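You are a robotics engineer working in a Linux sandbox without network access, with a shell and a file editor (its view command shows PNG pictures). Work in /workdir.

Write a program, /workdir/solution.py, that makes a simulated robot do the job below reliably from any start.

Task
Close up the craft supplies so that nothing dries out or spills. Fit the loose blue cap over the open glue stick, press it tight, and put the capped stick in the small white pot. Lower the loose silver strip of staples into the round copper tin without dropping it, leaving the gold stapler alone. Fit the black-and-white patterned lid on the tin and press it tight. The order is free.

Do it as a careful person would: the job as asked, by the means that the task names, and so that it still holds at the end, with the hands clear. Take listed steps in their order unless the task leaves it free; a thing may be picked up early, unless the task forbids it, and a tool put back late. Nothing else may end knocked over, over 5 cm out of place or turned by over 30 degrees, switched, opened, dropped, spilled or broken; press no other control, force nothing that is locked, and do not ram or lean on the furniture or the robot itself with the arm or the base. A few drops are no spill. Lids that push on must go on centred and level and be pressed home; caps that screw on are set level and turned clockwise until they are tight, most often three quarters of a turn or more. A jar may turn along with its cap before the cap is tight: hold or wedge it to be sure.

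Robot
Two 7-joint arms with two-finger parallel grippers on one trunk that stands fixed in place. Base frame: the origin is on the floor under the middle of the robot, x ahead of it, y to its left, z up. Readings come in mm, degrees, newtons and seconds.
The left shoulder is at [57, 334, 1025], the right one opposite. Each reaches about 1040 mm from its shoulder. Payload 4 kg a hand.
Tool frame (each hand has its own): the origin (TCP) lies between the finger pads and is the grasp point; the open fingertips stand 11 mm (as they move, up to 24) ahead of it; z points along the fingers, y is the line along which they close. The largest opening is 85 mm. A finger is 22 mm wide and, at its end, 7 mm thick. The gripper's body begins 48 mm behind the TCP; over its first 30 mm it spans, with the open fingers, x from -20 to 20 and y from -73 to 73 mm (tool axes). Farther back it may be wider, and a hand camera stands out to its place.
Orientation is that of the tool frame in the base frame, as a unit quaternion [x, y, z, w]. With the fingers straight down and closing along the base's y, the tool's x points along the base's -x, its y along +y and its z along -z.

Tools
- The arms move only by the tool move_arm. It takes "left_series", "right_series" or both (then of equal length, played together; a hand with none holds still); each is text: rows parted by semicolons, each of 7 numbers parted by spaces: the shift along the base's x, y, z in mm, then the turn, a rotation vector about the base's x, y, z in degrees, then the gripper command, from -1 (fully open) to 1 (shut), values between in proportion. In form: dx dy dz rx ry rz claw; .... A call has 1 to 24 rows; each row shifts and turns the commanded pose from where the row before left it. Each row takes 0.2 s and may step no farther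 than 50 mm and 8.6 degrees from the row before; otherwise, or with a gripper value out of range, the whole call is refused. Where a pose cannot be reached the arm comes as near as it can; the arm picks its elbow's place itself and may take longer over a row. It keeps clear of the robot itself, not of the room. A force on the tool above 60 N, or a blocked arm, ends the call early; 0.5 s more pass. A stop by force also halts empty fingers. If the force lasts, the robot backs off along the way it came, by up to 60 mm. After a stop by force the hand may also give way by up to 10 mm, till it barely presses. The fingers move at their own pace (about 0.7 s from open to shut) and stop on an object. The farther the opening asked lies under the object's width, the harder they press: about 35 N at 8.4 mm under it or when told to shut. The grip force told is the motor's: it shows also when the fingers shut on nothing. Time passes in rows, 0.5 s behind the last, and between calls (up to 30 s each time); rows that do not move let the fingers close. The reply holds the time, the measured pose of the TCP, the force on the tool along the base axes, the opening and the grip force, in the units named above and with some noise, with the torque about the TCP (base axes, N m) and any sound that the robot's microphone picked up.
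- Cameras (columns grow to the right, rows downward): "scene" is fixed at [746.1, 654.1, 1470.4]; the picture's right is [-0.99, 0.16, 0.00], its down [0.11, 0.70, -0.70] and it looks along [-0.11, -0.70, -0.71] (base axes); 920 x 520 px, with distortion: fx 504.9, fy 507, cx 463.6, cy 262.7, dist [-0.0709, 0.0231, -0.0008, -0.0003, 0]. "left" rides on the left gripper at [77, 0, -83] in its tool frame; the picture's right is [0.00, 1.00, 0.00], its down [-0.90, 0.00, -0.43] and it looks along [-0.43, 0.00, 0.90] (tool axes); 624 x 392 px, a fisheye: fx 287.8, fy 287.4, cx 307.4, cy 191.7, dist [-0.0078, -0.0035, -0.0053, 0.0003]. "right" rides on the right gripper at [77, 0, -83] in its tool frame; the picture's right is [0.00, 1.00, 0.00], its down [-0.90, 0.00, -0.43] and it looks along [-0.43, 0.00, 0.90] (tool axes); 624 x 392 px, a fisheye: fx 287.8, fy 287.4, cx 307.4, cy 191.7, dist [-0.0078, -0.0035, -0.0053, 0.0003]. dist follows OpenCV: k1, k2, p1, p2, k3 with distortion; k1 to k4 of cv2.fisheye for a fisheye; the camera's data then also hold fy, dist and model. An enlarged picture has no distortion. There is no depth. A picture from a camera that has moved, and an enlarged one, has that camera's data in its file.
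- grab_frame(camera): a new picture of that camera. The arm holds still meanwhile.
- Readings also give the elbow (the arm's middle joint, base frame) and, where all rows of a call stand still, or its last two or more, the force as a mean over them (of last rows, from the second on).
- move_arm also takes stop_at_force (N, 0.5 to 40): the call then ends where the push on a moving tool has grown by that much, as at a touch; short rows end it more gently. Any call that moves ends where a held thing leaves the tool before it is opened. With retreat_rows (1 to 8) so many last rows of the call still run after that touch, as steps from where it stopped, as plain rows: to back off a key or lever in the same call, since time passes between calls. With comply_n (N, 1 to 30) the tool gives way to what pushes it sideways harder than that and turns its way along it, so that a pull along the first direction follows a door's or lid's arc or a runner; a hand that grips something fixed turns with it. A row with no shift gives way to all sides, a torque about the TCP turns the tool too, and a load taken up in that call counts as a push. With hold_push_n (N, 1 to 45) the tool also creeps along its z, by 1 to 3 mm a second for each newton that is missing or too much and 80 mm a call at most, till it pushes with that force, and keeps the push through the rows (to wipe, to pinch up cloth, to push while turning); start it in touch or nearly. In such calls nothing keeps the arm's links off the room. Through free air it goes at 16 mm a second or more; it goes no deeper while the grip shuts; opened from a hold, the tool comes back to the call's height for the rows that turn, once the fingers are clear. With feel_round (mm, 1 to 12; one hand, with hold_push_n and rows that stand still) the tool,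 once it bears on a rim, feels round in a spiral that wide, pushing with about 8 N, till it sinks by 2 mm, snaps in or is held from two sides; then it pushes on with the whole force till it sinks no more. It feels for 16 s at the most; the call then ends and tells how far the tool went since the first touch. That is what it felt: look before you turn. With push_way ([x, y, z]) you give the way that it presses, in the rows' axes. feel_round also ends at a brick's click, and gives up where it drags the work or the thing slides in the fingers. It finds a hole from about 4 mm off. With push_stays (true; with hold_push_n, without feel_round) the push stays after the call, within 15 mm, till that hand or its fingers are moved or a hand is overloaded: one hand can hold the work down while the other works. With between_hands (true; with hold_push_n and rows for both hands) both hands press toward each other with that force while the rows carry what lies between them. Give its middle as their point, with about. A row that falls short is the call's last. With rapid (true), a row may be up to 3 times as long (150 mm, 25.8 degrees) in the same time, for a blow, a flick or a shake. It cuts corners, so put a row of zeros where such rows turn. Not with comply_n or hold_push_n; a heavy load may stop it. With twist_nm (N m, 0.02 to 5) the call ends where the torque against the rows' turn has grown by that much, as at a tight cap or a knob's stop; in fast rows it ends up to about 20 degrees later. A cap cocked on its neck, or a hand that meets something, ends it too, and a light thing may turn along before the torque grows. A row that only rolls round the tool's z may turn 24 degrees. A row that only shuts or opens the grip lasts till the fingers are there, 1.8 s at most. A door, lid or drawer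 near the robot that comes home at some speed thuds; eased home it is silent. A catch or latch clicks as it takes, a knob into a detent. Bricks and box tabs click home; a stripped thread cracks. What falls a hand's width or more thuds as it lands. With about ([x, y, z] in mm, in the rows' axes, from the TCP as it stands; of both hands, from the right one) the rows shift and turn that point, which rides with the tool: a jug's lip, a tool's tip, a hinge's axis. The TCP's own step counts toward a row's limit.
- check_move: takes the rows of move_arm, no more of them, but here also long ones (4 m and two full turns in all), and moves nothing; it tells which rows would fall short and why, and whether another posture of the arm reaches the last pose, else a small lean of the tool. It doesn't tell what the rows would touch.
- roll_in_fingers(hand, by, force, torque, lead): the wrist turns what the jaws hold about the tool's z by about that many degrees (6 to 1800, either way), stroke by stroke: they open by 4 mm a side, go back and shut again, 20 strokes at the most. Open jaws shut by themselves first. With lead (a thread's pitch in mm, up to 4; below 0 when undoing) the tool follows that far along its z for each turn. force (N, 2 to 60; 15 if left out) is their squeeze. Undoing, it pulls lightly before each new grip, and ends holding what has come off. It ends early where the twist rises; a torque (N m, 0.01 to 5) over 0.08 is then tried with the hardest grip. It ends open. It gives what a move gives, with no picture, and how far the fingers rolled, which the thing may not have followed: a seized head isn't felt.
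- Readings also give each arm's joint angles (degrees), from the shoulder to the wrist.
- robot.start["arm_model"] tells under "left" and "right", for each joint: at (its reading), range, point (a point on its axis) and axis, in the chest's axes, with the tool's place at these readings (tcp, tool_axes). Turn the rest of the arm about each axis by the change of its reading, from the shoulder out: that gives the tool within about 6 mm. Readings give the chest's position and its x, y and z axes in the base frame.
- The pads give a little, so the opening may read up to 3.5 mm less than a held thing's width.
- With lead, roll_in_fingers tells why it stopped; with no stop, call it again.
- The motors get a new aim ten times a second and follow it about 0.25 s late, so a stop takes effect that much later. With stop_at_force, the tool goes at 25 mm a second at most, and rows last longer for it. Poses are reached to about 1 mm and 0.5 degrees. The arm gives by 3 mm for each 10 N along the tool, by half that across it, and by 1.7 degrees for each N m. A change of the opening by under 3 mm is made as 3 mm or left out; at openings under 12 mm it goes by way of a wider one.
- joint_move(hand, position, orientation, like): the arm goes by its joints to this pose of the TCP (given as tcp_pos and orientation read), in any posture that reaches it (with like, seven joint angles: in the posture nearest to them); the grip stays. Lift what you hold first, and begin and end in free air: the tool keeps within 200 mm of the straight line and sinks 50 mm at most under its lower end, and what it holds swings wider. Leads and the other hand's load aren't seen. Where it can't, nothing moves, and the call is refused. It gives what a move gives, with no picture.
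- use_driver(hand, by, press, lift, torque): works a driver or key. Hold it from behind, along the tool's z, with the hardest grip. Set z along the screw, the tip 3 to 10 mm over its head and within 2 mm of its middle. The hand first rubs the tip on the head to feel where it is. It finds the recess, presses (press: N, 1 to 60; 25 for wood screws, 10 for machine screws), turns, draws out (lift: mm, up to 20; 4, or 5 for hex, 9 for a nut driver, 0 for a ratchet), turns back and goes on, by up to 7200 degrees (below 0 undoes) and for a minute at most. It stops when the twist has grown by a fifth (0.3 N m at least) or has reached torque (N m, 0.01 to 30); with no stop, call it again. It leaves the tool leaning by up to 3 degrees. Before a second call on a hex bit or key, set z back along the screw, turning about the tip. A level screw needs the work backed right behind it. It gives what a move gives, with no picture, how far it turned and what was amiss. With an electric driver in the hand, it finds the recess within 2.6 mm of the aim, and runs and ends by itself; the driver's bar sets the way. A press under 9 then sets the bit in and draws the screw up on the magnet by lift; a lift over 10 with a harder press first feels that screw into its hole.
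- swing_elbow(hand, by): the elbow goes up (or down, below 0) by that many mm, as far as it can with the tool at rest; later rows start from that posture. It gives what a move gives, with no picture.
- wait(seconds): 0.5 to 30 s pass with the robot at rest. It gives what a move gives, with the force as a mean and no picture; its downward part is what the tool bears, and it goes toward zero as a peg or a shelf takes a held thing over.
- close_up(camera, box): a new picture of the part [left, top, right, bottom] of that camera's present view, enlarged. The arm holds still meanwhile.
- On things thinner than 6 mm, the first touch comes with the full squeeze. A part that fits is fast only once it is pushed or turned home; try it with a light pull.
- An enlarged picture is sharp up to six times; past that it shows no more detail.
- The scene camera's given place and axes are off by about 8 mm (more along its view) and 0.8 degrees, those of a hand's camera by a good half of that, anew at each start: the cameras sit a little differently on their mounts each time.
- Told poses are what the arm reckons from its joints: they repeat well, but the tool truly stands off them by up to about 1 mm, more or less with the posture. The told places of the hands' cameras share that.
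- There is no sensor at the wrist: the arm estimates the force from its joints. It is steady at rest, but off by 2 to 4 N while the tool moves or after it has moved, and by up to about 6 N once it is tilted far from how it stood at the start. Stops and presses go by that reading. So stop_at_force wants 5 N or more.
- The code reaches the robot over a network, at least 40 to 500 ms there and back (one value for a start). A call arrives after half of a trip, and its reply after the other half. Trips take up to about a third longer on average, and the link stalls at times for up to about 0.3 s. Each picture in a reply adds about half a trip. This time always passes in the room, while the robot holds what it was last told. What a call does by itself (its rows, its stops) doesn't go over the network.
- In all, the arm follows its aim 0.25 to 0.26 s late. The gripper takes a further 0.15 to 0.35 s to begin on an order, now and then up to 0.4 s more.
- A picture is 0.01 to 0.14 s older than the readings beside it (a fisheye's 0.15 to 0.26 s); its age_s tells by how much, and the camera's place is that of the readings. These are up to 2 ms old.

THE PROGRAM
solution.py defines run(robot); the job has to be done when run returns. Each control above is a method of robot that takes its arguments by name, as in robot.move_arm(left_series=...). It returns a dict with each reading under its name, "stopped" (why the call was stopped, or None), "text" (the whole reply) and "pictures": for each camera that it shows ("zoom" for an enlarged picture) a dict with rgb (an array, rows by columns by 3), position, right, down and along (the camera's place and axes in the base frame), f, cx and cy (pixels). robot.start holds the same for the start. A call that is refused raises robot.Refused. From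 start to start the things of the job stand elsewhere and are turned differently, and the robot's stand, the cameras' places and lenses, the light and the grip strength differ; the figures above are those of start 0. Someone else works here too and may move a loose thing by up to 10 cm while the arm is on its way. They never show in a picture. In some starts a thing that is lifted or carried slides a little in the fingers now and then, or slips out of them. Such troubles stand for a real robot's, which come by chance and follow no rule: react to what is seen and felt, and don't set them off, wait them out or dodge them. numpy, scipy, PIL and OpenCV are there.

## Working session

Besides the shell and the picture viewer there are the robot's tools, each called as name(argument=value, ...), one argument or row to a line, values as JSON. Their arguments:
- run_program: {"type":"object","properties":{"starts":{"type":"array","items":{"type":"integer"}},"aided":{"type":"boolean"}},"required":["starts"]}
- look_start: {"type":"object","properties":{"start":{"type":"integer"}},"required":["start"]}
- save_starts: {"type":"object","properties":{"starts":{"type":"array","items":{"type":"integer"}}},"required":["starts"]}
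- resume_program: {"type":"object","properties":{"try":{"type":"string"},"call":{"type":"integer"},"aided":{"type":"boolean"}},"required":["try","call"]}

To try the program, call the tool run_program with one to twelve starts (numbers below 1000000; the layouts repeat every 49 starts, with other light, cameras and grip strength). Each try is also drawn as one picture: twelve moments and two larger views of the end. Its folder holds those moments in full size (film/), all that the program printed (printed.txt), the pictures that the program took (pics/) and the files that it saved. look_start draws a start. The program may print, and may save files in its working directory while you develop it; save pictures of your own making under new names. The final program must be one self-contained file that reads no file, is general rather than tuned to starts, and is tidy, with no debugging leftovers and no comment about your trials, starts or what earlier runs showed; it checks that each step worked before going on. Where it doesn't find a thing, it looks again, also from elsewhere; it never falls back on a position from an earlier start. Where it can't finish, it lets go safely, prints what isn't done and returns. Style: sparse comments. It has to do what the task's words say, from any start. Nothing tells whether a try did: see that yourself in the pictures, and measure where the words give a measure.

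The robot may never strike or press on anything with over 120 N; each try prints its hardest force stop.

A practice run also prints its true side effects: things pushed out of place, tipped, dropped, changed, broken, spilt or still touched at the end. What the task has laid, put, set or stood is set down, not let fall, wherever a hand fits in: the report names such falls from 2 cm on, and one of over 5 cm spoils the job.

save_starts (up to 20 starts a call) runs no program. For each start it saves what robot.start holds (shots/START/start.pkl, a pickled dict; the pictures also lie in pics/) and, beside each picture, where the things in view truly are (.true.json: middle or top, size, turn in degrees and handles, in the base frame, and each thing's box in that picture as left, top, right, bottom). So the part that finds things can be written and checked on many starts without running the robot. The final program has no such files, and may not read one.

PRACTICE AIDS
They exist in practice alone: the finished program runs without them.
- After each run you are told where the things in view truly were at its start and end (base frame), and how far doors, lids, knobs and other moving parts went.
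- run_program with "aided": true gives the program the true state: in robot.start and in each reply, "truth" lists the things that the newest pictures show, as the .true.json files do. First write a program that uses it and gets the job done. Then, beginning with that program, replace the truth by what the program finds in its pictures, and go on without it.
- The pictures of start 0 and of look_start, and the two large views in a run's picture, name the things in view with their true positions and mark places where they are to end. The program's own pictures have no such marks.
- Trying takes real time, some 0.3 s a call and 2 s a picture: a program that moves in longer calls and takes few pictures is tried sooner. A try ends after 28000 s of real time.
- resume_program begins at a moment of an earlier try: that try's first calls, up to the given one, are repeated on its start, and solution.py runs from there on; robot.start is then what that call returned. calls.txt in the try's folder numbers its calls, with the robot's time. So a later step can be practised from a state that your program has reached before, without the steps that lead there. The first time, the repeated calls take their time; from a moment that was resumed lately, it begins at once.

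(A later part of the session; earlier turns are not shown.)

```bash
cd /workdir && ls && wc -l src/*.py && cat build.py && cat src/a_vision.py
```

```text
build.py
cu.py
ds.py
ed.py
exp_lib.py
mc.py
mk.py
mont.py
pics
runs
shots
show.sh
show_truth.py
solution.py
src
start0
summ.py
t1.py
t10.py
t11.py
t12.py
t2.py
t3.py
t4.py
t5.py
t6.py
t7.py
t8.py
t9.py
tmp
vis0.py
  363 src/a_vision.py
  202 src/b_arm.py
  594 src/c_job.py
   87 src/z_dbg.py
 1246 total
import sys,re
s=''.join(open(f'src/{n}.py').read() for n in ('a_vision','b_arm','c_job'))
if 'final' in sys.argv:
    s=''.join(l for l in s.splitlines(True) if not l.rstrip().endswith('#dbg'))
else:
    s+=open('src/z_dbg.py').read()
open('solution.py','w').write(s)
compile(s,'solution.py','exec'); print(len(s.splitlines()),'lines')
"""Cap the glue stick and stand it in the pot; put the staples in the tin and close it."""
import itertools
import re
from collections import namedtuple

import cv2
import numpy as np
from scipy.optimize import least_squares
from scipy.spatial.transform import Rotation as Rot

X, Y, UP = np.eye(3)
DESK = 750.0
WORK_DEPTH = (480, 1030)
HANDS = ('left', 'right')


def unit(v):
    return v / np.linalg.norm(v, axis=-1, keepdims=True)


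def turn(axis, degrees):
    return Rot.from_rotvec(np.radians(degrees) * np.asarray(axis, float))


def ramp(value, low, high):
    return np.clip((value - low) / (high - low), 0, 1)


def heading(v):
    return np.degrees(np.arctan2(v[1], v[0]))


def apart(a, b):
    return float(np.hypot(a[0] - b[0], a[1] - b[1]))


class Pose(namedtuple('Pose', 'p rot')):
    def apply(self, points):
        return self.p + self.rot.apply(points)

    def __mul__(self, other):
        return Pose(self.apply(other.p), self.rot * other.rot)

    def inv(self):
        return Pose(-self.rot.inv().apply(self.p), self.rot.inv())

    def shifted(self, by):
        return Pose(self.p + by, self.rot)

    def turned(self, rot, about):
        return Pose(about + rot.apply(self.p - about), rot * self.rot)


def standing(xy, lift=0.0, yaw=0.0):
    return Pose(np.array([xy[0], xy[1], DESK + lift]), turn(UP, yaw))


# ---------------------------------------------------------------- shapes

def circle(radius, z, n=60):
    a = (np.arange(n) + 0.5) * 2 * np.pi / n
    out = np.column_stack([np.cos(a), np.sin(a), np.zeros(n)])
    return radius * out + z * UP, np.cross(UP, out)


def line(a, b, n):
    a, b = np.array(a, float), np.array(b, float)
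    return a + np.outer((np.arange(n) + 0.5) / n, b - a), np.tile(unit(b - a), (n, 1))


class Shape:
    """Edges and coloured patches of a thing, in a frame at the middle of its foot."""
    clarity = 1

    def seen(self, points, eye):
        rays = np.geomspace(0.8, 90, 24)[:, None] * unit(eye - points)[:, None]
        return ~self.inside(points[:, None] + rays).any(1)

    def edges(self, eye):
        points, along = (np.concatenate(part) for part in zip(*self.curves(eye)))
        seen = self.seen(points, eye)
        return points[seen], along[seen]


class Round(Shape):
    yaws, turns = (0,), ()

    def __init__(self, outline, rings, paint, side=None, clarity=1):
        self.radii, self.heights = np.array(outline, float).T
        self.radius, self.height = self.radii.max(), self.heights[-1]
        self.rings = self.rims = [circle(*ring) for ring in rings]
        self.side, self.clarity = side, clarity
        self.paint = {colour: np.concatenate([circle(*ring, 24)[0] for ring in zones])
                      for colour, zones in paint.items()}
        self.posts = np.array([[0, 0, self.radius]])
        self.body = np.concatenate([circle(self.radius, z, 16)[0] for z in np.linspace(0, self.height, 6)])

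    def inside(self, q):
        limit = np.interp(q[..., 2], self.heights, self.radii, left=0, right=0)
        return np.hypot(q[..., 0], q[..., 1]) < limit - 0.25

    def curves(self, eye):
        away = np.hypot(*eye[:2])
        if not self.side or away < 3 * self.radius:
            return self.rings
        radius, low, high = self.side
        grazing = np.degrees(np.arccos(radius / away))
        feet = [turn(UP, heading(eye) + s * grazing).apply(radius * X) for s in (-1, 1)]
        return self.rings + [line(foot + low * UP, foot + high * UP, int(high - low) // 2) for foot in feet]


class Bar(Shape):
    yaws, turns, clarity = range(0, 180, 9), [(UP, 8)], 0.8

    def __init__(self, length, width, height):
        a, b = length / 2, width / 2
        self.half, self.radius, self.height = np.array([a, b]), np.hypot(a, b), height
        top = [line([-a, s, height], [a, s, height], 30) for s in (-b, b)]
        top += [line([s, -b, height], [s, b, height], 15) for s in (-a, a)]
        self.lines = top + [line([-a, s, 0], [a, s, 0], 10) for s in (-b, b)]
        self.rims = top
        self.paint = {'grey': line([4 - a, 0, height], [a - 4, 0, height], 20)[0]}
        self.posts = np.array([[x, 0, b + 1] for x in np.linspace(b - a, a - b, 7)])
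        self.body = np.concatenate([points for points, _ in self.lines[4:]])

    def inside(self, q):
        return (np.abs(q[..., :2]) < self.half - 0.25).all(-1) & (q[..., 2] < self.height)

    def curves(self, eye):
        return self.lines


STRIP_LENGTH = 50
STICK_BODY = [(13, 0), (13, 12), (12.6, 12.1), (12.6, 65)]
SHAPES = {
    'lid': Round([(34, 0), (34, 7), (32.1, 9)], [(34, 7), (32.1, 9), (27.8, 9), (34, 0)],
                 {'copper': [(30.5, 9)], 'pattern': [(8, 9), (14, 9), (19, 9), (24, 9)]}),
    'tin': Round([(31.8, 0), (31.8, 16)], [(31.8, 16), (31.15, 16), (31.8, 0)],
                 {'copper': [(16, 16), (22, 16), (28, 16)]}),
    'cap': Round([(12.9, 0), (12.9, 27), (11.85, 28)], [(12.85, 27), (11.85, 28), (12.9, 0)],
                 {'blue': [(4, 28), (9, 28)]}, (12.9, 1, 26)),
    'stick': Round(STICK_BODY + [(10.85, 65.1), (10.85, 73), (9.5, 73.1), (9.5, 79.5), (8.5, 81)],
                   [(9.5, 79.5), (10.85, 73), (12.6, 65), (12.65, 60), (12.65, 12.3), (13, 0)],
                   {'grey': [(3, 81), (7, 81)], 'blue': [(13, 6), (13, 10), (12.7, 62.5)]}, (12.6, 13, 64), 0.62),
    'capped': Round(STICK_BODY + [(12.9, 65.1), (12.9, 92), (11.85, 93)],
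                    [(12.85, 92), (11.85, 93), (12.65, 60), (12.65, 12.3)],
                    {'blue': [(4, 93), (9, 93)]}, (12.7, 13, 91)),
    'closed': Round([(31.8, 0), (31.8, 11.9), (34, 12), (34, 19), (32.1, 21)],
                    [(34, 19), (32.1, 21), (27.8, 21), (34, 12)],
                    {'copper': [(30.5, 21)], 'pattern': [(8, 21), (14, 21), (19, 21), (24, 21)]}),
    'pot': Round([(25, 0), (34, 40), (35.3, 70)], [(35, 70), (33, 70)],
                 {'grey': [(20, 70), (28, 70)], 'shade': [(8, 70), (16, 70), (24, 70)]}),
    'potted': Round([(25, 0), (34, 40), (35.3, 70), (13, 70.1), (13, 97)], [(35, 70), (33, 70)],
                    {'blue': [(4, 97), (9, 97)]}),
    'staples': Bar(STRIP_LENGTH, 12.6, 6.3),
}


# ---------------------------------------------------------------- pictures

Sight = namedtuple('Sight', 'pose score')


def sample(image, uv):
    maps = uv.reshape(-1, uv.shape[-2], 2).astype(np.float32)
    parts = [cv2.remap(image, maps[i:i + 30000], None, cv2.INTER_LINEAR)
             for i in range(0, len(maps), 30000)]
    return np.concatenate(parts).reshape(uv.shape[:-1] + image.shape[2:])


def camera_pose(picture):
    axes = np.column_stack([picture[k] for k in ('right', 'down', 'along')])
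    return Pose(np.array(picture['position']), Rot.from_matrix(axes))


class View:
    """An enlarged (pinhole) picture, seen from the told camera pose corrected by `mount`."""

    def __init__(self, picture, mount):
        self.told = camera_pose(picture)
        self.camera = self.told * mount
        self.f, self.centre = picture['f'], np.array([picture['cx'], picture['cy']])
        self.log = np.log(picture['rgb'].astype(np.float32) + 15)
        self.fields = {}
        warmth = self.log[..., 0] - self.log[..., 2]
        self.cast = np.median(np.append(warmth[np.abs(warmth) < 0.4], 0))
        self.level = np.median(self.log[..., 1])
        self.blue = ramp(self.cast - warmth, 0.08, 0.28) * (picture['rgb'][..., 0] < 220)
        self.pale = ramp(np.abs(warmth - self.cast), 0.35, 0.2) * ramp(self.log[..., 1] - self.level, -0.8, -0.5)

    def project(self, points):
        v = (points - self.camera.p) @ self.camera.rot.as_matrix()
        return self.centre + self.f * v[..., :2] / np.maximum(v[..., 2:], 1)

    def ray(self, uv):
        return self.camera.rot.apply(np.append((np.array(uv) - self.centre) / self.f, 1))

    def holds(self, points):
        uv = self.project(points)
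        return ((uv > 1) & (uv < np.array(self.log.shape[1::-1]) - 2)).all(-1)

    def field(self, blur):
        """Edge direction (as a doubled angle) times the log of edge contrast over noise."""
        if blur not in self.fields:
            smooth = cv2.GaussianBlur(self.log, (0, 0), blur)
            gx, gy = (cv2.Sobel(smooth, cv2.CV_32F, a, 1 - a) * (blur / 3.2) for a in (1, 0))
            xx, yy, xy = (gx * gx).mean(2), (gy * gy).mean(2), (gx * gy).mean(2)
            energy = xx + yy + 1e-9
            floor = 0.03 ** 2 + 3 * np.percentile(energy[::4, ::4], 35)
            self.fields[blur] = np.dstack([xx - yy, 2 * xy]) * (np.log1p(energy / floor) / energy)[..., None]
        return self.fields[blur]

    def across(self, points, along):
        t = unit(self.project(points + 0.1 * along) - self.project(points))
        return np.column_stack([t[:, 1] ** 2 - t[:, 0] ** 2, -2 * t[:, 0] * t[:, 1]]).astype(np.float32)

    def shown(self, points, along):
        """The share of these points at which the picture has an edge that runs this way."""
        field = sample(self.field(1.2), self.project(points))
        strength = np.linalg.norm(field, axis=1) + 1e-6
        agreement = (field * self.across(points, along)).sum(1) / strength
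        return np.mean(ramp(strength, 0.5, 1.1) * ramp(agreement, 0.55, 0.85))

    def edges(self, shape, pose):
        points, along = shape.edges(pose.inv().apply(self.camera.p))
        return pose.apply(points), pose.rot.apply(along)

    def patch(self, shape, pose, colour):
        points, eye = shape.paint.get(colour, np.empty((0, 3))), pose.inv().apply(self.camera.p)
        normals = np.where(points[:, 2:] < shape.height, unit(points * (X + Y) + 1e-6), UP)
        facing = (normals * unit(eye - points)).sum(1) > 0.15
        return pose.apply(points[facing & shape.seen(points, eye)])

    def fit(self, shape, pose, slides, turns=()):
        """Coarse-to-fine search for the pose; slides and turns are (axis, largest amount)."""
        pixel = np.linalg.norm(pose.p + shape.height * UP - self.camera.p) / self.f
        slides = [slide for slide in slides if slide[1]]
        axes = [(a, 0 * a) for a, _ in slides] + [(0 * a, a) for a, _ in turns]
        spans = np.array([s for _, s in (*slides, *turns)], float)
        limits = spans.copy()
        gone = 0 * spans
        coarse = float(np.clip(round(1 / pixel), 2, 6))
        for blur, step in ((coarse, 1.2 * coarse), (coarse / 2, 0.5 * coarse), (1.2, 0.7), (1.2, 0.25)):
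            points, along = self.edges(shape, pose)
            weights, n = self.across(points, along), len(points)
            if step > 0.7:
                points = np.concatenate([points, self.patch(shape, pose, 'blue')])
            pivot = points.mean(0)
            uv = self.project(points)
            moves = np.array([self.project(points + d + np.cross(np.radians(w), points - pivot)) - uv
                              for d, w in axes])
            steps = np.minimum(step / np.sqrt((moves ** 2).sum(2).mean(1)), spans / 2)
            counts = np.ceil(spans / steps).astype(int)
            grid = np.array(list(itertools.product(*[range(-k, k + 1) for k in counts]))) * steps
            grid = grid[(np.abs(gone + grid) <= limits + steps).all(1)]
            scores = []
            for part in np.array_split(grid, len(grid) // 3000 + 1):
                at = uv + np.tensordot(part, moves, 1)
                score = (sample(self.field(blur), at[:, :n]) * weights).sum(2).mean(1)
                scores.append(score + 2 * sample(self.blue, at[:, n:]).mean(1) if len(uv) > n else score)
            best = grid[np.concatenate(scores).argmax()]
            d, w = np.tensordot(best, np.array(axes), 1)
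            pose = pose.turned(Rot.from_rotvec(np.radians(w)), pivot).shifted(d)
            gone, spans = gone + best, (3 if blur > 2.5 else 1.5) * steps
        return Sight(pose, self.judge(shape, pose))

    def judge(self, shape, pose):
        """0 to 1: the share of the shape's edges that show, lowered where colours are wrong."""
        points, along = self.edges(shape, pose)
        if self.holds(points).mean() < 0.7:
            return 0.0
        score = min(1, self.shown(points, along) / shape.clarity)
        if isinstance(shape, Bar):
            a, b = shape.half
            beyond = [[line([e * (a + 3), s, shape.height], [e * (a + 14), s, shape.height], 8)
                       for s in (-b, b)] for e in (-1, 1)]
            runs_on = [[self.shown(pose.apply(p), pose.rot.apply(t)) for p, t in end] for end in beyond]
            score *= 1 - np.mean(runs_on, axis=1).max() ** 2
        for colour in shape.paint:
            patch = self.patch(shape, pose, colour)
            score *= self.share(colour, sample(self.log, self.project(patch))) if len(patch) else 0.85
        return float(score)

    def share(self, colour, pixels):
        warmth = pixels[:, 0] - pixels[:, 2] - self.cast
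        if colour == 'blue':
            return min(1, 2 * ramp(-warmth, 0.05, 0.2).mean())
        if colour == 'copper':
            return min(1, 1.4 * np.mean((warmth > 0.25) & (pixels[:, 0] - pixels[:, 1] > 0.45 * warmth)))
        if colour == 'shade':
            return np.clip((self.level - np.percentile(pixels[:, 1], 20)) / 0.3, 0.2, 1)
        grey = min(1, 1.2 * np.mean(np.abs(warmth) < 0.25))
        return grey * min(1, pixels[:, 1].std() / 0.15) if colour == 'pattern' else grey

    def plain(self, points):
        """How bare the desk looks at these points, from 0 to 1 each."""
        uv = self.project(points)
        bare = ramp(np.linalg.norm(sample(self.field(1.2), uv), axis=-1), 2.2, 1.2) * sample(self.pale, uv)
        return np.where(self.holds(points), bare, 0.75)

    def alone(self, shape, pose):
        around = np.concatenate([circle(gap + r, 0, 24)[0] + [x, y, 0]
                                 for x, y, r in shape.posts for gap in (10, 16, 22)])
        outside = np.linalg.norm(around[:, None, :2] - shape.posts[:, :2], axis=2) > shape.posts[:, 2] + 8
        around = around[outside.all(1)]
        return self.plain(pose.apply(around[shape.seen(around, pose.inv().apply(self.camera.p))])).mean()

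    def hints(self, shape, keep):
        """Rough poses anywhere on the desk at which the shape's rims match the picture."""
        h, w = self.log.shape[:2]
        drop = self.camera.p[2] - DESK - shape.height
        rays = np.array([self.ray(uv) for uv in ((0, 0), (w, 0), (0, h), (w, h))])
        corners = self.camera.p[:2] + drop * rays[:, :2] / np.maximum(-rays[:, 2:], 0.7)
        corners[:, 0] = np.clip(corners[:, 0], *WORK_DEPTH)
        cell = 1.5 * drop / self.f
        xs, ys = (np.arange(lo, hi + cell, cell) for lo, hi in zip(corners.min(0), corners.max(0)))
        grid = np.stack(np.meshgrid(xs, ys, DESK, indexing='ij'), -1)[:, :, 0]
        n = int(shape.radius / cell) + 2
        maps, flats = np.zeros((len(shape.yaws),) + grid.shape[:2], np.float32), {}
        for rim in shape.rims:
            z = rim[0][0, 2]
            if z not in flats:
                flat = sample(self.field(1.2), self.project(grid + z * UP))
                flats[z] = cv2.split(flat / np.maximum(np.linalg.norm(flat, axis=2, keepdims=True), 1.4))
            for i, yaw in enumerate(shape.yaws):
                points, along = (turn(UP, yaw).apply(part) for part in rim)
                kernel = np.zeros((2 * n + 1, 2 * n + 1, 2), np.float32)
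                cells = tuple(np.round(points[:, :2] / cell).astype(int).T + n)
                np.add.at(kernel, cells, self.across(grid.mean((0, 1)) + points, along) / len(points))
                match = sum(cv2.filter2D(flat, -1, part) for flat, part in zip(flats[z], cv2.split(kernel)))
                maps[i] += np.sqrt(np.maximum(match, 0))
        bare = cv2.blur(self.plain(grid), (2 * n + int(40 / cell),) * 2)
        best, which = maps.max(0) ** 2 * bare, maps.argmax(0)
        if 'blue' in shape.paint:
            zone = sample(self.blue, self.project(grid + shape.paint['blue'][0, 2] * UP))
            best *= np.minimum(cv2.blur(zone, (2 * n, 2 * n)), 0.1) + 0.02
        peaks = np.argwhere(best == cv2.dilate(best, np.ones((n, n), np.uint8)))
        peaks = peaks[np.argsort(-best[tuple(peaks.T)])[:keep]]
        return [standing(grid[i, j], 0, shape.yaws[which[i, j]]) for i, j in peaks]

    def grounded(self, shape, pose, foot):
        """The pose slid along the line of sight until its foot is at the known height."""
        ray = pose.p + shape.height * UP - self.camera.p
        return pose.shifted(ray * (foot - pose.p[2]) / ray[2])

    def scan(self, shape):
        sights = [self.fit(shape, pose, [(X, 11), (Y, 11), (unit(pose.p - self.camera.p), 12)], shape.turns)
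                  for pose in self.hints(shape, 6)]
        return [Sight(self.grounded(shape, pose, DESK), score ** 2 * self.alone(shape, pose) ** 0.5)
                for pose, score in sights if score > 0.4]


def spot(shape, views):
    """Likely places of the shape, best first; every view that holds a place has its say."""
    found = sorted((s for view in views for s in view.scan(shape)), key=lambda s: -s.score)
    places = []
    for pose, score in found[:8]:
        if all(apart(pose.p, other.pose.p) > 25 for other in places):
            top = pose.apply(circle(shape.radius, shape.height)[0])
            votes = [view.fit(shape, pose, [(X, 20), (Y, 20), (UP, 8)]).score
                     for view in views if view.holds(top).all()]
            places.append(Sight(pose, score * (1 + np.mean(votes or [0]) ** 2) / 2))
    return sorted(places, key=lambda s: -s.score)
```

```bash
cd /workdir && cat src/b_arm.py src/z_dbg.py
```

```text
# ---------------------------------------------------------------- arms

WRIST, REACH = 309, 718
GAZE, PALM = 9.5, 40
EASY_POSTURE = [0, 10, 0, 100, 0, 50, 0]


class Setback(Exception):
    """A step went wrong, and what is known about the desk may be out of date."""


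class Stance(namedtuple('Stance', 'p azimuth tilt')):
    """A tool pose with level jaws: the fingers lean by `tilt` toward `azimuth`, the camera on that side."""

    @property
    def pose(self):
        return Pose(self.p, Rot.from_euler('xyz', [180, -self.tilt, self.azimuth], degrees=True))

    def raised(self, by):
        return self._replace(p=self.p + by * UP)

    def steps(self, goal, length):
        swing = np.hypot(goal.azimuth - self.azimuth, goal.tilt - self.tilt)
        n = int(max(np.linalg.norm(goal.p - self.p) / length, swing / 7.5)) + 1
        return [Stance(*(a + (b - a) * k / n for a, b in zip(self, goal))) for k in range(1, n + 1)]


def bringing(local, point, azimuth, tilt):
    """The stance that brings a point given in the tool frame to a point of the room."""
    return Stance(point - Stance(0 * UP, azimuth, tilt).pose.apply(local), azimuth, tilt)


def fingertip(gap):
    swing = gap / 114.3 - 0.103
    return 11 + 57.15 * (np.sqrt(1 - swing ** 2) - 0.767)


def block(x, y, z, step):
    axes = [np.linspace(lo, hi, int((hi - lo) / step) + 2) for lo, hi in (x, y, z)]
    return np.stack(np.meshgrid(*axes), -1).reshape(-1, 3)


def hand_points(*gaps):
    parts = [block((-20, 20), (0, 42), (-104, -48), 20), block((-38, 38), (0, 38), (-250, -104), 30),
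             block((-54, -32), (0, 25), (-120, -84), 20), block((63, 98), (0, 14), (-115, -85), 20),
             block((31, 75), (0, 50), (-166, -144), 25), block((-19, 19), (40, 73), (-92, -68), 20)]
    for gap in gaps:
        g, tip = gap / 2, fingertip(gap)
        parts += [block((-11, 11), (g, g + 7), (tip - 6, tip), 7),
                  block((-11, 11), (g, g + 13), (tip - 38, tip - 6), 8),
                  block((-17, 17), (g, g + 31), (tip - 52, tip - 42), 14)]
    half = np.concatenate(parts)
    return np.concatenate([half, half * [1, -1, 1]])


def row(a, b):
    return np.append(b.p - a.p, np.degrees((b.rot * a.rot.inv()).as_rotvec()))


class Arm:
    def __init__(self, robot, side):
        start, model = robot.start, robot.start['arm_model'][side]
        self.robot, self.side = robot, side
        self.claw, self.load, self.snapped = -1.0, None, False
        self.read(start)
        self.aim = self.pose
        # The hands start facing the robot; they must turn round the way that unwinds the wrist.
        self.azimuth = 180 * np.sign(model['axis'][6][2] * model['at'][6])
        self.shoulder = np.array(start['chest position']) + model['point'][0] * (X + Y)
        picture = start['pictures'][side]
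        self.eye, self.mount = self.pose.inv() * camera_pose(picture), Pose(0 * UP, Rot.identity())
        self.f, self.centre = picture['f'], np.array([picture['cx'], picture['cy']])
        self.size = np.array(picture['rgb'].shape[1::-1])

    def read(self, reply):
        side = self.side
        self.pose = Pose(np.array(reply[f'{side}_tcp_pos']), Rot.from_quat(reply[f'{side}_orientation']))
        self.push, self.gap = reply[f'{side}_ft_force'][2], reply[f'{side}_finger_gap']
        self.joints, self.stopped = np.array(reply[f'{side}_joint angles']), reply['stopped']
        self.snapped |= bool(re.search('heard.*(snap|click)', reply['text']))
        if self.load and self.gap < self.load.width - 5:
            name, self.load = self.load.name, None
            self.aim = self.pose
            raise Setback(f'the {name} slipped out')

    @property
    def stance(self):
        x, y, z = self.aim.rot.as_matrix().T
        azimuth = self.azimuth + (heading(y) + 270 - self.azimuth) % 360 - 180
        return Stance(self.aim.p, azimuth, np.degrees(np.arctan2(x[2], -z[2])))

    def series(self, poses):
        rows = [np.append(row(a, b), self.claw) for a, b in zip([self.aim] + poses, poses)]
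        return {f'{self.side}_series': ';'.join(' '.join(f'{v:.3f}' for v in r) for r in rows)}

    def play(self, poses, **options):
        """Run through the poses; False if the robot stopped on the way."""
        for i in range(0, len(poses), 24):
            part = poses[i:i + 24]
            reply = self.robot.move_arm(**self.series(part), **options)
            self.aim = part[-1]
            self.read(reply)
            if self.stopped:
                self.aim = self.pose
            self.azimuth = self.stance.azimuth
            if self.stopped:
                return False
        return True

    def move(self, *goals, step=40, **options):
        path = [self.stance]
        for goal in goals:
            path += path[1:][-1:] + path[-1].steps(goal, step)
        return self.play([stance.pose for stance in path[1:]], **options)

    def go(self, *goals):
        """Move through free air."""
        if not self.move(*goals, step=25 if self.load else 40) or np.linalg.norm(self.pose.p - self.aim.p) > 9:
            log('off', self.pose.p - self.aim.p, self.push)  #dbg
            self.aim = self.pose
            raise Setback(f'the {self.side} arm was held up')

    def settle(self, goal, within):
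        """Come down on the goal, again and again until the joints' friction is allowed for."""
        self.move(goal, step=10)
        for _ in range(3):
            error = row(self.pose, goal.pose)
            askew = np.linalg.norm(error[3:]) > 0.7
            if np.linalg.norm(error[:3] * [1, 1, 0.5]) < within and not askew:
                return
            self.aim = Pose(goal.p - 0.8 * error[:3], self.pose.rot if askew else self.aim.rot)
            self.move(goal.raised(8), goal, step=10)

    def lower(self, goal, force=7):
        """Go gently to the goal or to the first touch; gives the height left over."""
        self.move(goal, step=5, stop_at_force=force)
        return self.pose.p[2] - goal.p[2]

    def press(self, floor):
        """Push straight down, undoing the arm's sideways give, until a snap is heard; then lift off."""
        line, rest = self.pose, self.stance
        while not self.snapped and self.pose.p[2] > floor and line.p[2] - self.aim.p[2] < 31:
            error = 0.8 * row(self.pose, line)
            shift = np.clip(error[:3], -3, 3) * (X + Y) - 2.5 * UP
            if not self.play([Pose(self.aim.p + shift, turn(error[3:], 1) * self.aim.rot)]):
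                break
            log('  press', row(line, self.pose), self.push, self.gap, self.snapped)  #dbg
        if not self.snapped and self.pose.p[2] > floor:
            self.play([self.aim] * 4, hold_push_n=40, push_way=[0, 0, -1])
            log('  hold', row(line, self.pose), self.push, self.gap, self.snapped)  #dbg
        self.move(rest, rest.raised(25), step=10)
        self.aim = self.pose

    def unwind(self, limit):
        """Return to an easy posture, elbow up, if the arm's rolling joints have wandered."""
        if np.abs(self.joints[:6:2]).max() > limit or abs(self.joints[6]) > 100:
            log('unwind', self.side, self.joints)  #dbg
            try:
                self.read(self.robot.joint_move(hand=self.side, position=self.aim.p.tolist(),
                                                orientation=self.aim.rot.as_quat().tolist(), like=EASY_POSTURE))
            except self.robot.Refused:
                return
            self.aim = self.pose
            log('  ->', self.joints)  #dbg

    def jaws(self, gap):
        self.claw = float(np.clip(1 - 2 * gap / 85, -1, 1))
        self.play([self.aim])

    def picture(self, low, high):
        self.read(self.robot.wait(seconds=0.5))
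        box = np.clip([low, high], 0, self.size).astype(int).ravel().tolist()
        return View(self.robot.close_up(camera=self.side, box=box)['pictures']['zoom'], self.mount)

    def look(self, point, span):
        v = (self.pose * self.eye * self.mount).inv().apply(point)
        middle = self.centre + self.f * np.arctan2(np.hypot(*v[:2]), v[2]) * unit(v[:2])
        half = max(52, self.f * np.arctan(span / np.linalg.norm(v)))
        middle = np.clip(middle, 30, self.size - 30)
        return self.picture(middle - half, middle + half)

    def look_wide(self):
        return self.picture(self.centre - [160, 190], self.centre + [160, 130])

    def viewpoint(self, point, azimuth, tilt, distance, angle=GAZE):
        """The stance that has the point in view at this distance and angle from the fingers' line."""
        return bringing(self.eye.p + turn(Y, -angle).apply(distance * UP), point, azimuth, tilt)

    def outward(self, point):
        return heading(point - self.shoulder)

    def stretch(self, stance):
        return np.linalg.norm(stance.pose.apply(-WRIST * UP) - self.shoulder)

    def reaches(self, *goals):
        path = [self.stance]
        for goal in goals:
            path += path[-1].steps(goal, 400)[::-8][::-1]
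        reply = self.robot.check_move(**self.series([stance.pose for stance in path[1:]]))
        return 'fall short' not in reply['text']


# dev helpers
import time as _time
np.set_printoptions(precision=2, suppress=True, linewidth=220)
AIDED, TRUTH, _S = False, {}, {'n': 0, 'clock': 0, 'calls': 0}
_NAMES = {'lid': 'patterned tin lid', 'tin': 'round copper tin', 'cap': 'glue cap', 'stick': 'glue stick',
          'capped': 'glue cap', 'closed': 'patterned tin lid', 'pot': 'small white pot', 'potted': 'small white pot', 'staples': 'staple strip'}


def _fmt(a):
    if isinstance(a, Stance):
        return '<%s az%.0f t%.0f>' % (a.p.round(), a.azimuth, a.tilt)
    if isinstance(a, (float, np.floating)):
        return '%.2f' % a
    return str(a).replace('array', '')


def log(*a):
    with open('log.txt', 'a') as f:
        print('%d %.0fs' % (_S['calls'], _S['clock']), *[_fmt(x) for x in a if x is not None], file=f)


def off(name, p):
    t = TRUTH.get(_NAMES[name]) or (TRUTH.get('white cup') if name == 'pot' else None)
    if t:
        c = t.get('centre', t.get('top'))
        return 'err%s tilt%s z%s' % ((p[:2] - c[:2]).round(1), t.get('tilt'), t.get('foot_top_z'))


def draw(view, shape, found, tag):
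    im = np.clip(np.exp(view.log) - 15, 0, 255).astype(np.uint8)[..., ::-1].copy()
    for uv in view.project(view.edges(shape, found.pose)[0]):
        cv2.circle(im, tuple(np.clip(uv, -999, 999).round().astype(int).tolist()), 1, (0, 0, 255), -1)
    name = 'v%03d_%s.jpg' % (_S['calls'], tag)
    cv2.imwrite(name, im)


class spy:
    def __init__(self, robot):
        global AIDED
        self._robot, self.start, self.Refused = robot, robot.start, robot.Refused
        AIDED = 'truth' in robot.start

    def __getattr__(self, name):
        def call(**kw):
            _S['calls'] += 1
            r = getattr(self._robot, name)(**kw)
            _S['clock'] = r.get('clock', _S['clock'])
            with open('trace.txt', 'a') as f:
                for h in HANDS:
                    if h + '_series' in kw and name == 'move_arm' or name == 'wait' and r[h + '_tcp_pos'][0] > 470:
                        rows = np.array([x.split() for x in kw[h + '_series'].split(';')], float) if name != 'wait' else np.zeros((0, 7))
                        q = Rot.from_quat(r[h + '_orientation']).as_euler('xyz', degrees=True)
                        print(_S['calls'], h[0], len(rows), rows.sum(0)[:6], r[h + '_tcp_pos'], (q + [180, 0, 0] + 180) % 360 - 180, r[h + '_ft_force'], r[h + '_finger_gap'], r[h + '_gripper_force'], np.round(r[h + '_joint angles']).astype(int), file=f)
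            if name == 'close_up':
                for t in r.get('truth') or []:
                    TRUTH[t['name']] = t
                import pickle
                with open('looks.pkl', 'ab') as f:
                    pickle.dump(dict(call=_S['calls'], camera=kw['camera'], box=kw['box'], truth=[t for t in r.get('truth') or [] if t['name'] in list(_NAMES.values()) + ['white cup']],
                                     tcp=r.get(kw['camera'] + '_tcp_pos'), quat=r.get(kw['camera'] + '_orientation')), f)
            if r.get('stopped') and 'as much as was asked' not in r['stopped']:
                log('   STOP', r['stopped'][:200])
            if name == 'check_move' and 'fall short' in r['text']:
                log('   SHORT', r['text'][:200])
            for l in r['text'].split('\n'):
                if l.startswith('heard'):
                    log('   ' + l)
            return r
        return call


def resumed(robot, mounts, where, loose):
    robot = spy(robot)
    start = dict(robot.wait(seconds=0.5))
    start['pictures'] = {h: robot.grab_frame(camera=h)['pictures'][h] for h in HANDS}
    start['arm_model'] = {h: dict(axis=[[0, 0, 1]] * 7, at=[1] * 7, point=[[60, y, 0]]) for h, y in zip(HANDS, (330, -330))}
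    start.setdefault('chest position', [0, 0, 1025])
    robot.start = start
    job = Job(robot)
    for arm, m in zip(job.arms, mounts):
        arm.azimuth, arm.mount = 0, Pose(np.array(m[:3], float), turn(m[3:6], 1))
        arm.claw = -1
    job.where = {k: standing(v[:2], 0, v[2] if len(v) > 2 else 0) for k, v in where.items()}
    job.loose, job.calibrated, job.unsure = list(loose), list(job.arms), False
    return job
```

```bash
cd /workdir && sed -n 1,300p src/c_job.py
```

```text
# ---------------------------------------------------------------- the job

Grip = namedtuple('Grip', 'width height spare squeeze tilt')
Load = namedtuple('Load', 'name width local origin', defaults=[None])
Plan = namedtuple('Plan', 'cost arm stance width opening', defaults=[0, 0])

GRIPS = {'cap': Grip(26.5, 10, 22, 9, 22), 'capped': Grip(26.5, 73, 22, 9, 22),
         'lid': Grip(68, 1, 12, 9, 8), 'staples': Grip(12.6, 1, 16, 6, 18)}
SEATS = {'cap': ('stick', 66), 'capped': ('pot', 4), 'staples': ('tin', 4), 'lid': ('tin', 12)}
COVERS = {'cap': 'capped', 'lid': 'closed'}
CHORES = ('cap', 'capped', 'stick', 'pot'), ('staples', 'lid', 'closed', 'tin')
TILTS = range(-25, 56, 5)
RELEASE = 7


def grasp(point, azimuth, tilt, width):
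    """The stance whose pads, shut to this width, have their lowest part at the point."""
    inset = np.sign(tilt) * np.clip(1.6 / np.tan(np.radians(max(abs(tilt), 1))), 2, 11)
    corner = np.array([-11 * np.sign(tilt), 0, fingertip(width)])
    return bringing(corner, point - turn(UP, azimuth).apply(inset * X), azimuth, tilt)


def upright(local, point, azimuth):
    """The stance that stands a held thing on the point."""
    up = local.rot.apply(UP)
    return bringing(local.p, point, azimuth, np.degrees(np.arctan2(up[0], -up[2])))


def clearance(points, posts):
    x, y, radius, top, hollow = posts.T
    aside = np.hypot(points[:, :1] - x, points[:, 1:2] - y) - radius
    aside = np.maximum(aside, np.where(hollow, -aside - 1, 0))
    return np.hypot(np.maximum(aside, 0), np.maximum(points[:, 2:] - top, 0)).min(initial=999)


def overlap(a, pose_a, b, pose_b):
    return any(apart(pose_a.apply([x, y, 0]), pose_b.apply([u, v, 0])) < max(r, s) + 5
               for x, y, r in SHAPES[a].posts for u, v, s in SHAPES[b].posts)


class Job:
    def __init__(self, robot):
        self.robot = robot
        self.arms = [Arm(robot, side) for side in HANDS]
        self.where, self.views, self.failed, self.refuted, self.calibrated = {}, [], [], [], []
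        self.unsure, self.tight, self.proud = True, [], {}
        self.loose = ['lid', 'tin', 'cap', 'stick', 'pot', 'staples']

    # ---- getting about

    def posts(self, without=(), hollow=None):
        rows = [[*pose.apply([x, y, 0])[:2], r, pose.p[2] + SHAPES[name].height, name == hollow]
                for name, pose in self.where.items() if name not in without for x, y, r in SHAPES[name].posts]
        return np.array(rows, float).reshape(-1, 5)

    def outline(self, arm):
        points = hand_points(max(arm.gap, 0))
        if arm.load:
            points = np.concatenate([points, arm.load.local.apply(SHAPES[arm.load.name].body)])
        return points

    def room(self, stance, points, posts):
        points = stance.pose.apply(points)
        return min(clearance(points, posts), points[:, 2].min() - DESK)

    def travel(self, arm, goal):
        """Up, across at the lowest height that clears everything, and down."""
        start, points, posts = arm.stance, self.outline(arm), self.posts()
        lowest = DESK + (150 if not arm.load and apart(start.p, goal.p) > 150 else 0)
        for height in max(lowest, min(start.p[2], goal.p[2])) + np.arange(0, 220, 10):
            a, b = (s.raised(max(0, height - s.p[2])) for s in (start, goal))
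            if all(self.room(s, points, posts) > 18 for s in [a] + a.steps(b, 20)):
                break
        arm.go(*[s for s, end in ((a, start), (b, goal)) if s.p[2] > end.p[2]], goal)

    def open_up(self, arm, lowest=DESK):
        """Rise until the fingers have room, and open them wide."""
        points, posts, stance = hand_points(0, 30, 60, 85), self.posts(), arm.stance
        while stance.p[2] < lowest or self.room(stance, points, posts) < 12:
            stance = stance.raised(8)
        arm.move(stance, step=12)
        arm.jaws(85)

    def park(self, arm):
        home = Stance(np.array([450, 420 * np.sign(arm.shoulder[1]), DESK + 300]), 0, 20)
        if np.linalg.norm(arm.aim.p - home.p) > 20:
            self.travel(arm, home)
            arm.unwind(60)

    def use(self, arm):
        for other in self.arms:
            if other is not arm:
                self.park(other)

    # ---- finding things

    def survey(self, names, needed):
        """Look over the whole desk; where a thing is missed, look again from other places."""
        for x, shift in ((595, 0), (540, 130), (640, -130)):
            self.views = []
            for arm, ys in zip(self.arms, ((490, 230), (-290, -30))):
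                self.use(arm)
                for y in ys:
                    self.travel(arm, Stance(np.array([x, y + shift, DESK + 320]), 0, 30))
                    self.views.append(arm.look_wide())
            names = self.locate(self.views, names)
            if not set(names) & set(needed):
                return
        self.refuted = []
        raise Setback(f'cannot find: {", ".join(name for name in names if name in needed)}')

    def locate(self, views, names, within=np.inf):
        """Give each thing the best place that no other thing has; returns those not found."""
        missing = list(names)
        places = [(sight, name) for name in names for sight in spot(SHAPES[name], views) if sight.score > 0.3
                  and (name not in self.where or apart(sight.pose.p, self.where[name].p) < within)
                  and not any(other == name and apart(p, sight.pose.p) < 15 for other, p in self.refuted)]
        for (pose, score), name in sorted(places, key=lambda place: -place[0].score):
            if name in missing and not any(overlap(name, pose, other, self.where[other])
                                           for other in self.where if other not in missing):
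                self.where[name] = standing(pose.p, 0, heading(pose.rot.apply(X)))
                missing.remove(name)
                log('spot', name, round(score, 2), pose.p[:2].round(), off(name, pose.p))  #dbg
        return missing

    def review(self, arm, name):
        """Look at a thing and its neighbours from well above, and follow any that were moved."""
        point = self.where[name].p
        azimuth, tilt = arm.outward(point), np.clip((apart(point, arm.shoulder) - 450) / 12, 15, 45)
        self.approach(arm, name, azimuth, tilt, 370, GAZE + 8)
        view, moved = arm.look_wide(), []
        for other in self.loose:
            shape, pose = SHAPES[other], self.where.get(other)
            if pose and view.holds(pose.apply(shape.body)).all():
                found = view.fit(shape, pose, [(X, 8), (Y, 8)], shape.turns)
                log('review', other, round(found.score, 2), off(other, found.pose.p)) if found.score < 0.7 else 0  #dbg
                if found.score > 0.6:
                    self.where[other] = found.pose
                else:
                    moved.append(other)
        self.locate([view], moved, 140)
        arm.unwind(85)
        if name in moved:
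            self.approach(arm, name, azimuth, tilt, 240, above=120)
            self.see(arm, name, 18)

    def approach(self, arm, name, azimuth, tilt, nearest=160, angle=GAZE, above=20):
        """Bring the hand's camera as near to the thing as is safe."""
        top = self.where[name].p + SHAPES[name].height * UP
        points, posts = self.outline(arm), self.posts()
        for distance in range(nearest, 400, 10):
            stance = arm.viewpoint(top, azimuth, tilt, distance, angle)
            if self.room(stance, points, posts) > 20 and self.room(stance, points, posts[:0]) > above:
                break
        self.travel(arm, stance)

    def see(self, arm, name, play=10, rise=3):
        """Measure where the thing stands from a close picture, using its known height."""
        shape, pose = SHAPES[name], self.where[name]
        view = arm.look(pose.p + 0.8 * shape.height * UP, shape.radius + play + 8)
        ray = unit(pose.p + shape.height * UP - view.camera.p)
        found = view.fit(shape, pose, [(X, play), (Y, play), (ray, rise * (name != 'staples'))], shape.turns)
        log('see', name, arm.side, round(found.score, 2), found.pose.p, off(name, view.grounded(shape, found.pose, pose.p[2]).p), draw(view, shape, found, name))  #dbg
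        if found.score < 0.55:
            self.refuted.append((name, pose.p))
            raise Setback(f'the {name} is not where it was')
        self.where[name] = view.grounded(shape, found.pose, pose.p[2])
        return view, found.pose

    def calibrate(self, arm):
        """Find how the camera sits on the hand, from views of one thing from several sides."""
        name = min(COVERS, key=lambda n: apart(self.where[n].p, arm.shoulder))
        height, outward = SHAPES[name].height, arm.outward(self.where[name].p)
        self.use(arm)
        told, local = [], []
        for swing, tilt, distance, angle in ((0, 25, 300, GAZE), (45, 30, 200, GAZE), (40, 30, 200, PALM),
                                             (0, 45, 200, PALM), (-45, 30, 200, GAZE), (-40, 30, 200, PALM)):
            top = self.where[name].p + height * UP
            if arm.stretch(arm.viewpoint(top, outward + swing, tilt, distance + 40, angle)) > REACH:
                swing, tilt = swing / 2, tilt + 12
            self.approach(arm, name, outward + swing, tilt, distance, angle, 110)
            view, pose = self.see(arm, name, 16 if told else 26, 20)
            told.append(view.told)
            local.append(view.camera.inv().apply(pose.p + height * UP))
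        rays = unit(np.array(local))

        def misfit(v):
            mount, top = Pose(v[:3], turn(v[3:6], 1)), [v[7], v[8], DESK + height]
            errors = np.array([(t * mount).inv().apply(top) for t in told]) - (1 + v[6]) * np.array(local)
            ranges = (errors * rays).sum(1)
            aside = errors - ranges[:, None] * rays
            return np.concatenate([aside.ravel() / 0.25, ranges, v[:7] / [4, 4, 7, 0.4, 0.4, 0.4, 0.007]])

        best = least_squares(misfit, [0] * 7 + list(self.where[name].p[:2]))
        log('calib', arm.side, best.x, np.abs(best.fun[:18]).max() * .25, np.abs(best.fun[18:24]).max())  #dbg
        if np.abs(best.fun).max() > 5:
            raise Setback(f'the views of the {name} disagree')
        arm.mount = Pose(best.x[:3], turn(best.x[3:6], 1))
        self.calibrated.append(arm)

    # ---- choosing how to take and put

    def effort(self, arm, stance, points, posts, best_tilt):
        stretch = max(arm.stretch(stance), arm.stretch(stance.raised(80)))
        swing = abs(stance.azimuth - arm.outward(stance.p))
        if stretch > REACH or swing > 105 or abs(stance.tilt) > 58:
            return np.inf
        room = clearance(stance.pose.apply(points), posts)
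        if room < 2.5:
            return np.inf
        repeats = sum(side == arm.side and apart(s.p, stance.p) < 40
                      and np.hypot(s.azimuth - stance.azimuth, 2 * (s.tilt - stance.tilt)) < 22
                      for side, s in self.failed)
        return (max(0, stretch - 680) / 12 + (swing / 45) ** 2 + ((stance.tilt - best_tilt) / 15) ** 2
                + (max(0, 18 - room) / 5) ** 2 + 6 * repeats)

    def ways_to_put(self, arm, load, point, onto):
        points = hand_points(load.width, load.width + RELEASE)
        posts = self.posts([load.name] + [onto] * (load.name in COVERS), onto)
        stances = [upright(load.local, point, arm.outward(point) + swing) for swing in range(-90, 91, 15)]
        plans = [Plan(self.effort(arm, s, points, posts, GRIPS[load.name].tilt), arm, s) for s in stances]
        return sorted((p for p in plans if p.cost < np.inf), key=lambda p: p.cost)

    def ways_to_take(self, arm, name, lengthwise):
        """The strip may be taken somewhat askew, as the closing jaws turn it straight."""
        pose, grip = self.where[name], GRIPS[name]
        posts = self.posts([other for other in self.where if apart(self.where[other].p, pose.p) < 8])
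        kinds = [(grip.width, 0, arm.outward(pose.p) + np.arange(-90, 91, 15))]
        if name == 'staples':
            along = heading(pose.rot.apply(X)) % 180
            kinds = [(grip.width, abs(skew), along + skew - np.array([0, 180])) for skew in range(-30, 31, 15)]
            kinds += [(STRIP_LENGTH, 0, along + np.array([-270, -90, 90]))] * lengthwise
        for width, skew, azimuths in kinds:
            opening = min(85, width + grip.spare + 0.4 * skew)
            points = hand_points(width, opening)
            for tilt, azimuth in itertools.product(TILTS, azimuths):
                stance = grasp(pose.p + grip.height * UP, azimuth, tilt, width)
                cost = self.effort(arm, stance, points, posts, grip.tilt) + (skew / 12) ** 2
                if cost < np.inf:
                    yield Plan(cost + 4 * (width == STRIP_LENGTH), arm, stance, width, opening)

    def choose(self, arms, name, point, onto):
        """The easiest grasp from which the same hand can also put the thing on the point."""
        plans = []
        for arm in arms:
            onward = {}
            for plan in self.ways_to_take(arm, name, onto is None):
                key = plan.stance.tilt, plan.width
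                if key not in onward:
                    load = Load(name, plan.width, plan.stance.pose.inv() * self.where[name])
                    onward[key] = self.ways_to_put(arm, load, point, onto)[:1]
                plans += [(plan.cost + put.cost, plan, put) for put in onward[key]]
        for cost, plan, put in sorted(plans, key=lambda p: p[0])[:12]:
            log('plan', name, plan.arm.side, cost, plan.stance, plan.width, put.stance)  #dbg
            self.use(plan.arm)
            if plan.arm.reaches(plan.stance.raised(80), plan.stance, plan.stance.raised(80),
                                put.stance.raised(80), put.stance):
                return plan
        return None

    def seat(self, name):
        onto, lift = SEATS[name]
        return self.where[onto].p + lift * UP, onto

    def free_spot(self, near):
        """The nearest bare place on the desk, among the things and well clear of each."""
        xs, ys = np.array([pose.p[:2] for pose in self.where.values()]).T
        spots = block((xs.min() + 10, max(xs.max(), xs.min() + 120)), (-300, 300), (DESK, DESK), 20)
        disc, posts = np.concatenate([circle(r, 0, 16)[0] for r in (10, 25, 40)]), self.posts()
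        for point in sorted(spots, key=lambda p: apart(p, near)):
            bare = [view.plain(point + disc).mean() for view in self.views if view.holds(point + disc).all()]
            if clearance(point[None], posts) > 65 and max(bare, default=0) > 0.9:
                return point
        raise Setback('there is no free place on the desk')

    # ---- handling

    def size_up(self, name, point, onto):
        """Choose a grasp and confirm it from close by; None where no hand can bring the thing to the point."""
        for _ in range(3):
            plan = self.choose(self.arms, name, point, onto)
            if not plan:
                return None
            arm = plan.arm
            if onto and apart(point, self.where[name].p) > 130:
                self.review(arm, onto)
            self.review(arm, name)
            point = self.seat(name)[0] if onto else point
            plan = self.choose([arm], name, point, onto)
            if plan:
                self.failed.append((arm.side, plan.stance))
                self.approach(arm, name, plan.stance.azimuth, plan.stance.tilt)
                self.see(arm, name)
                self.failed.pop()
                plan = self.choose([arm], name, point, onto)
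            if plan:
                return plan
        return None
```

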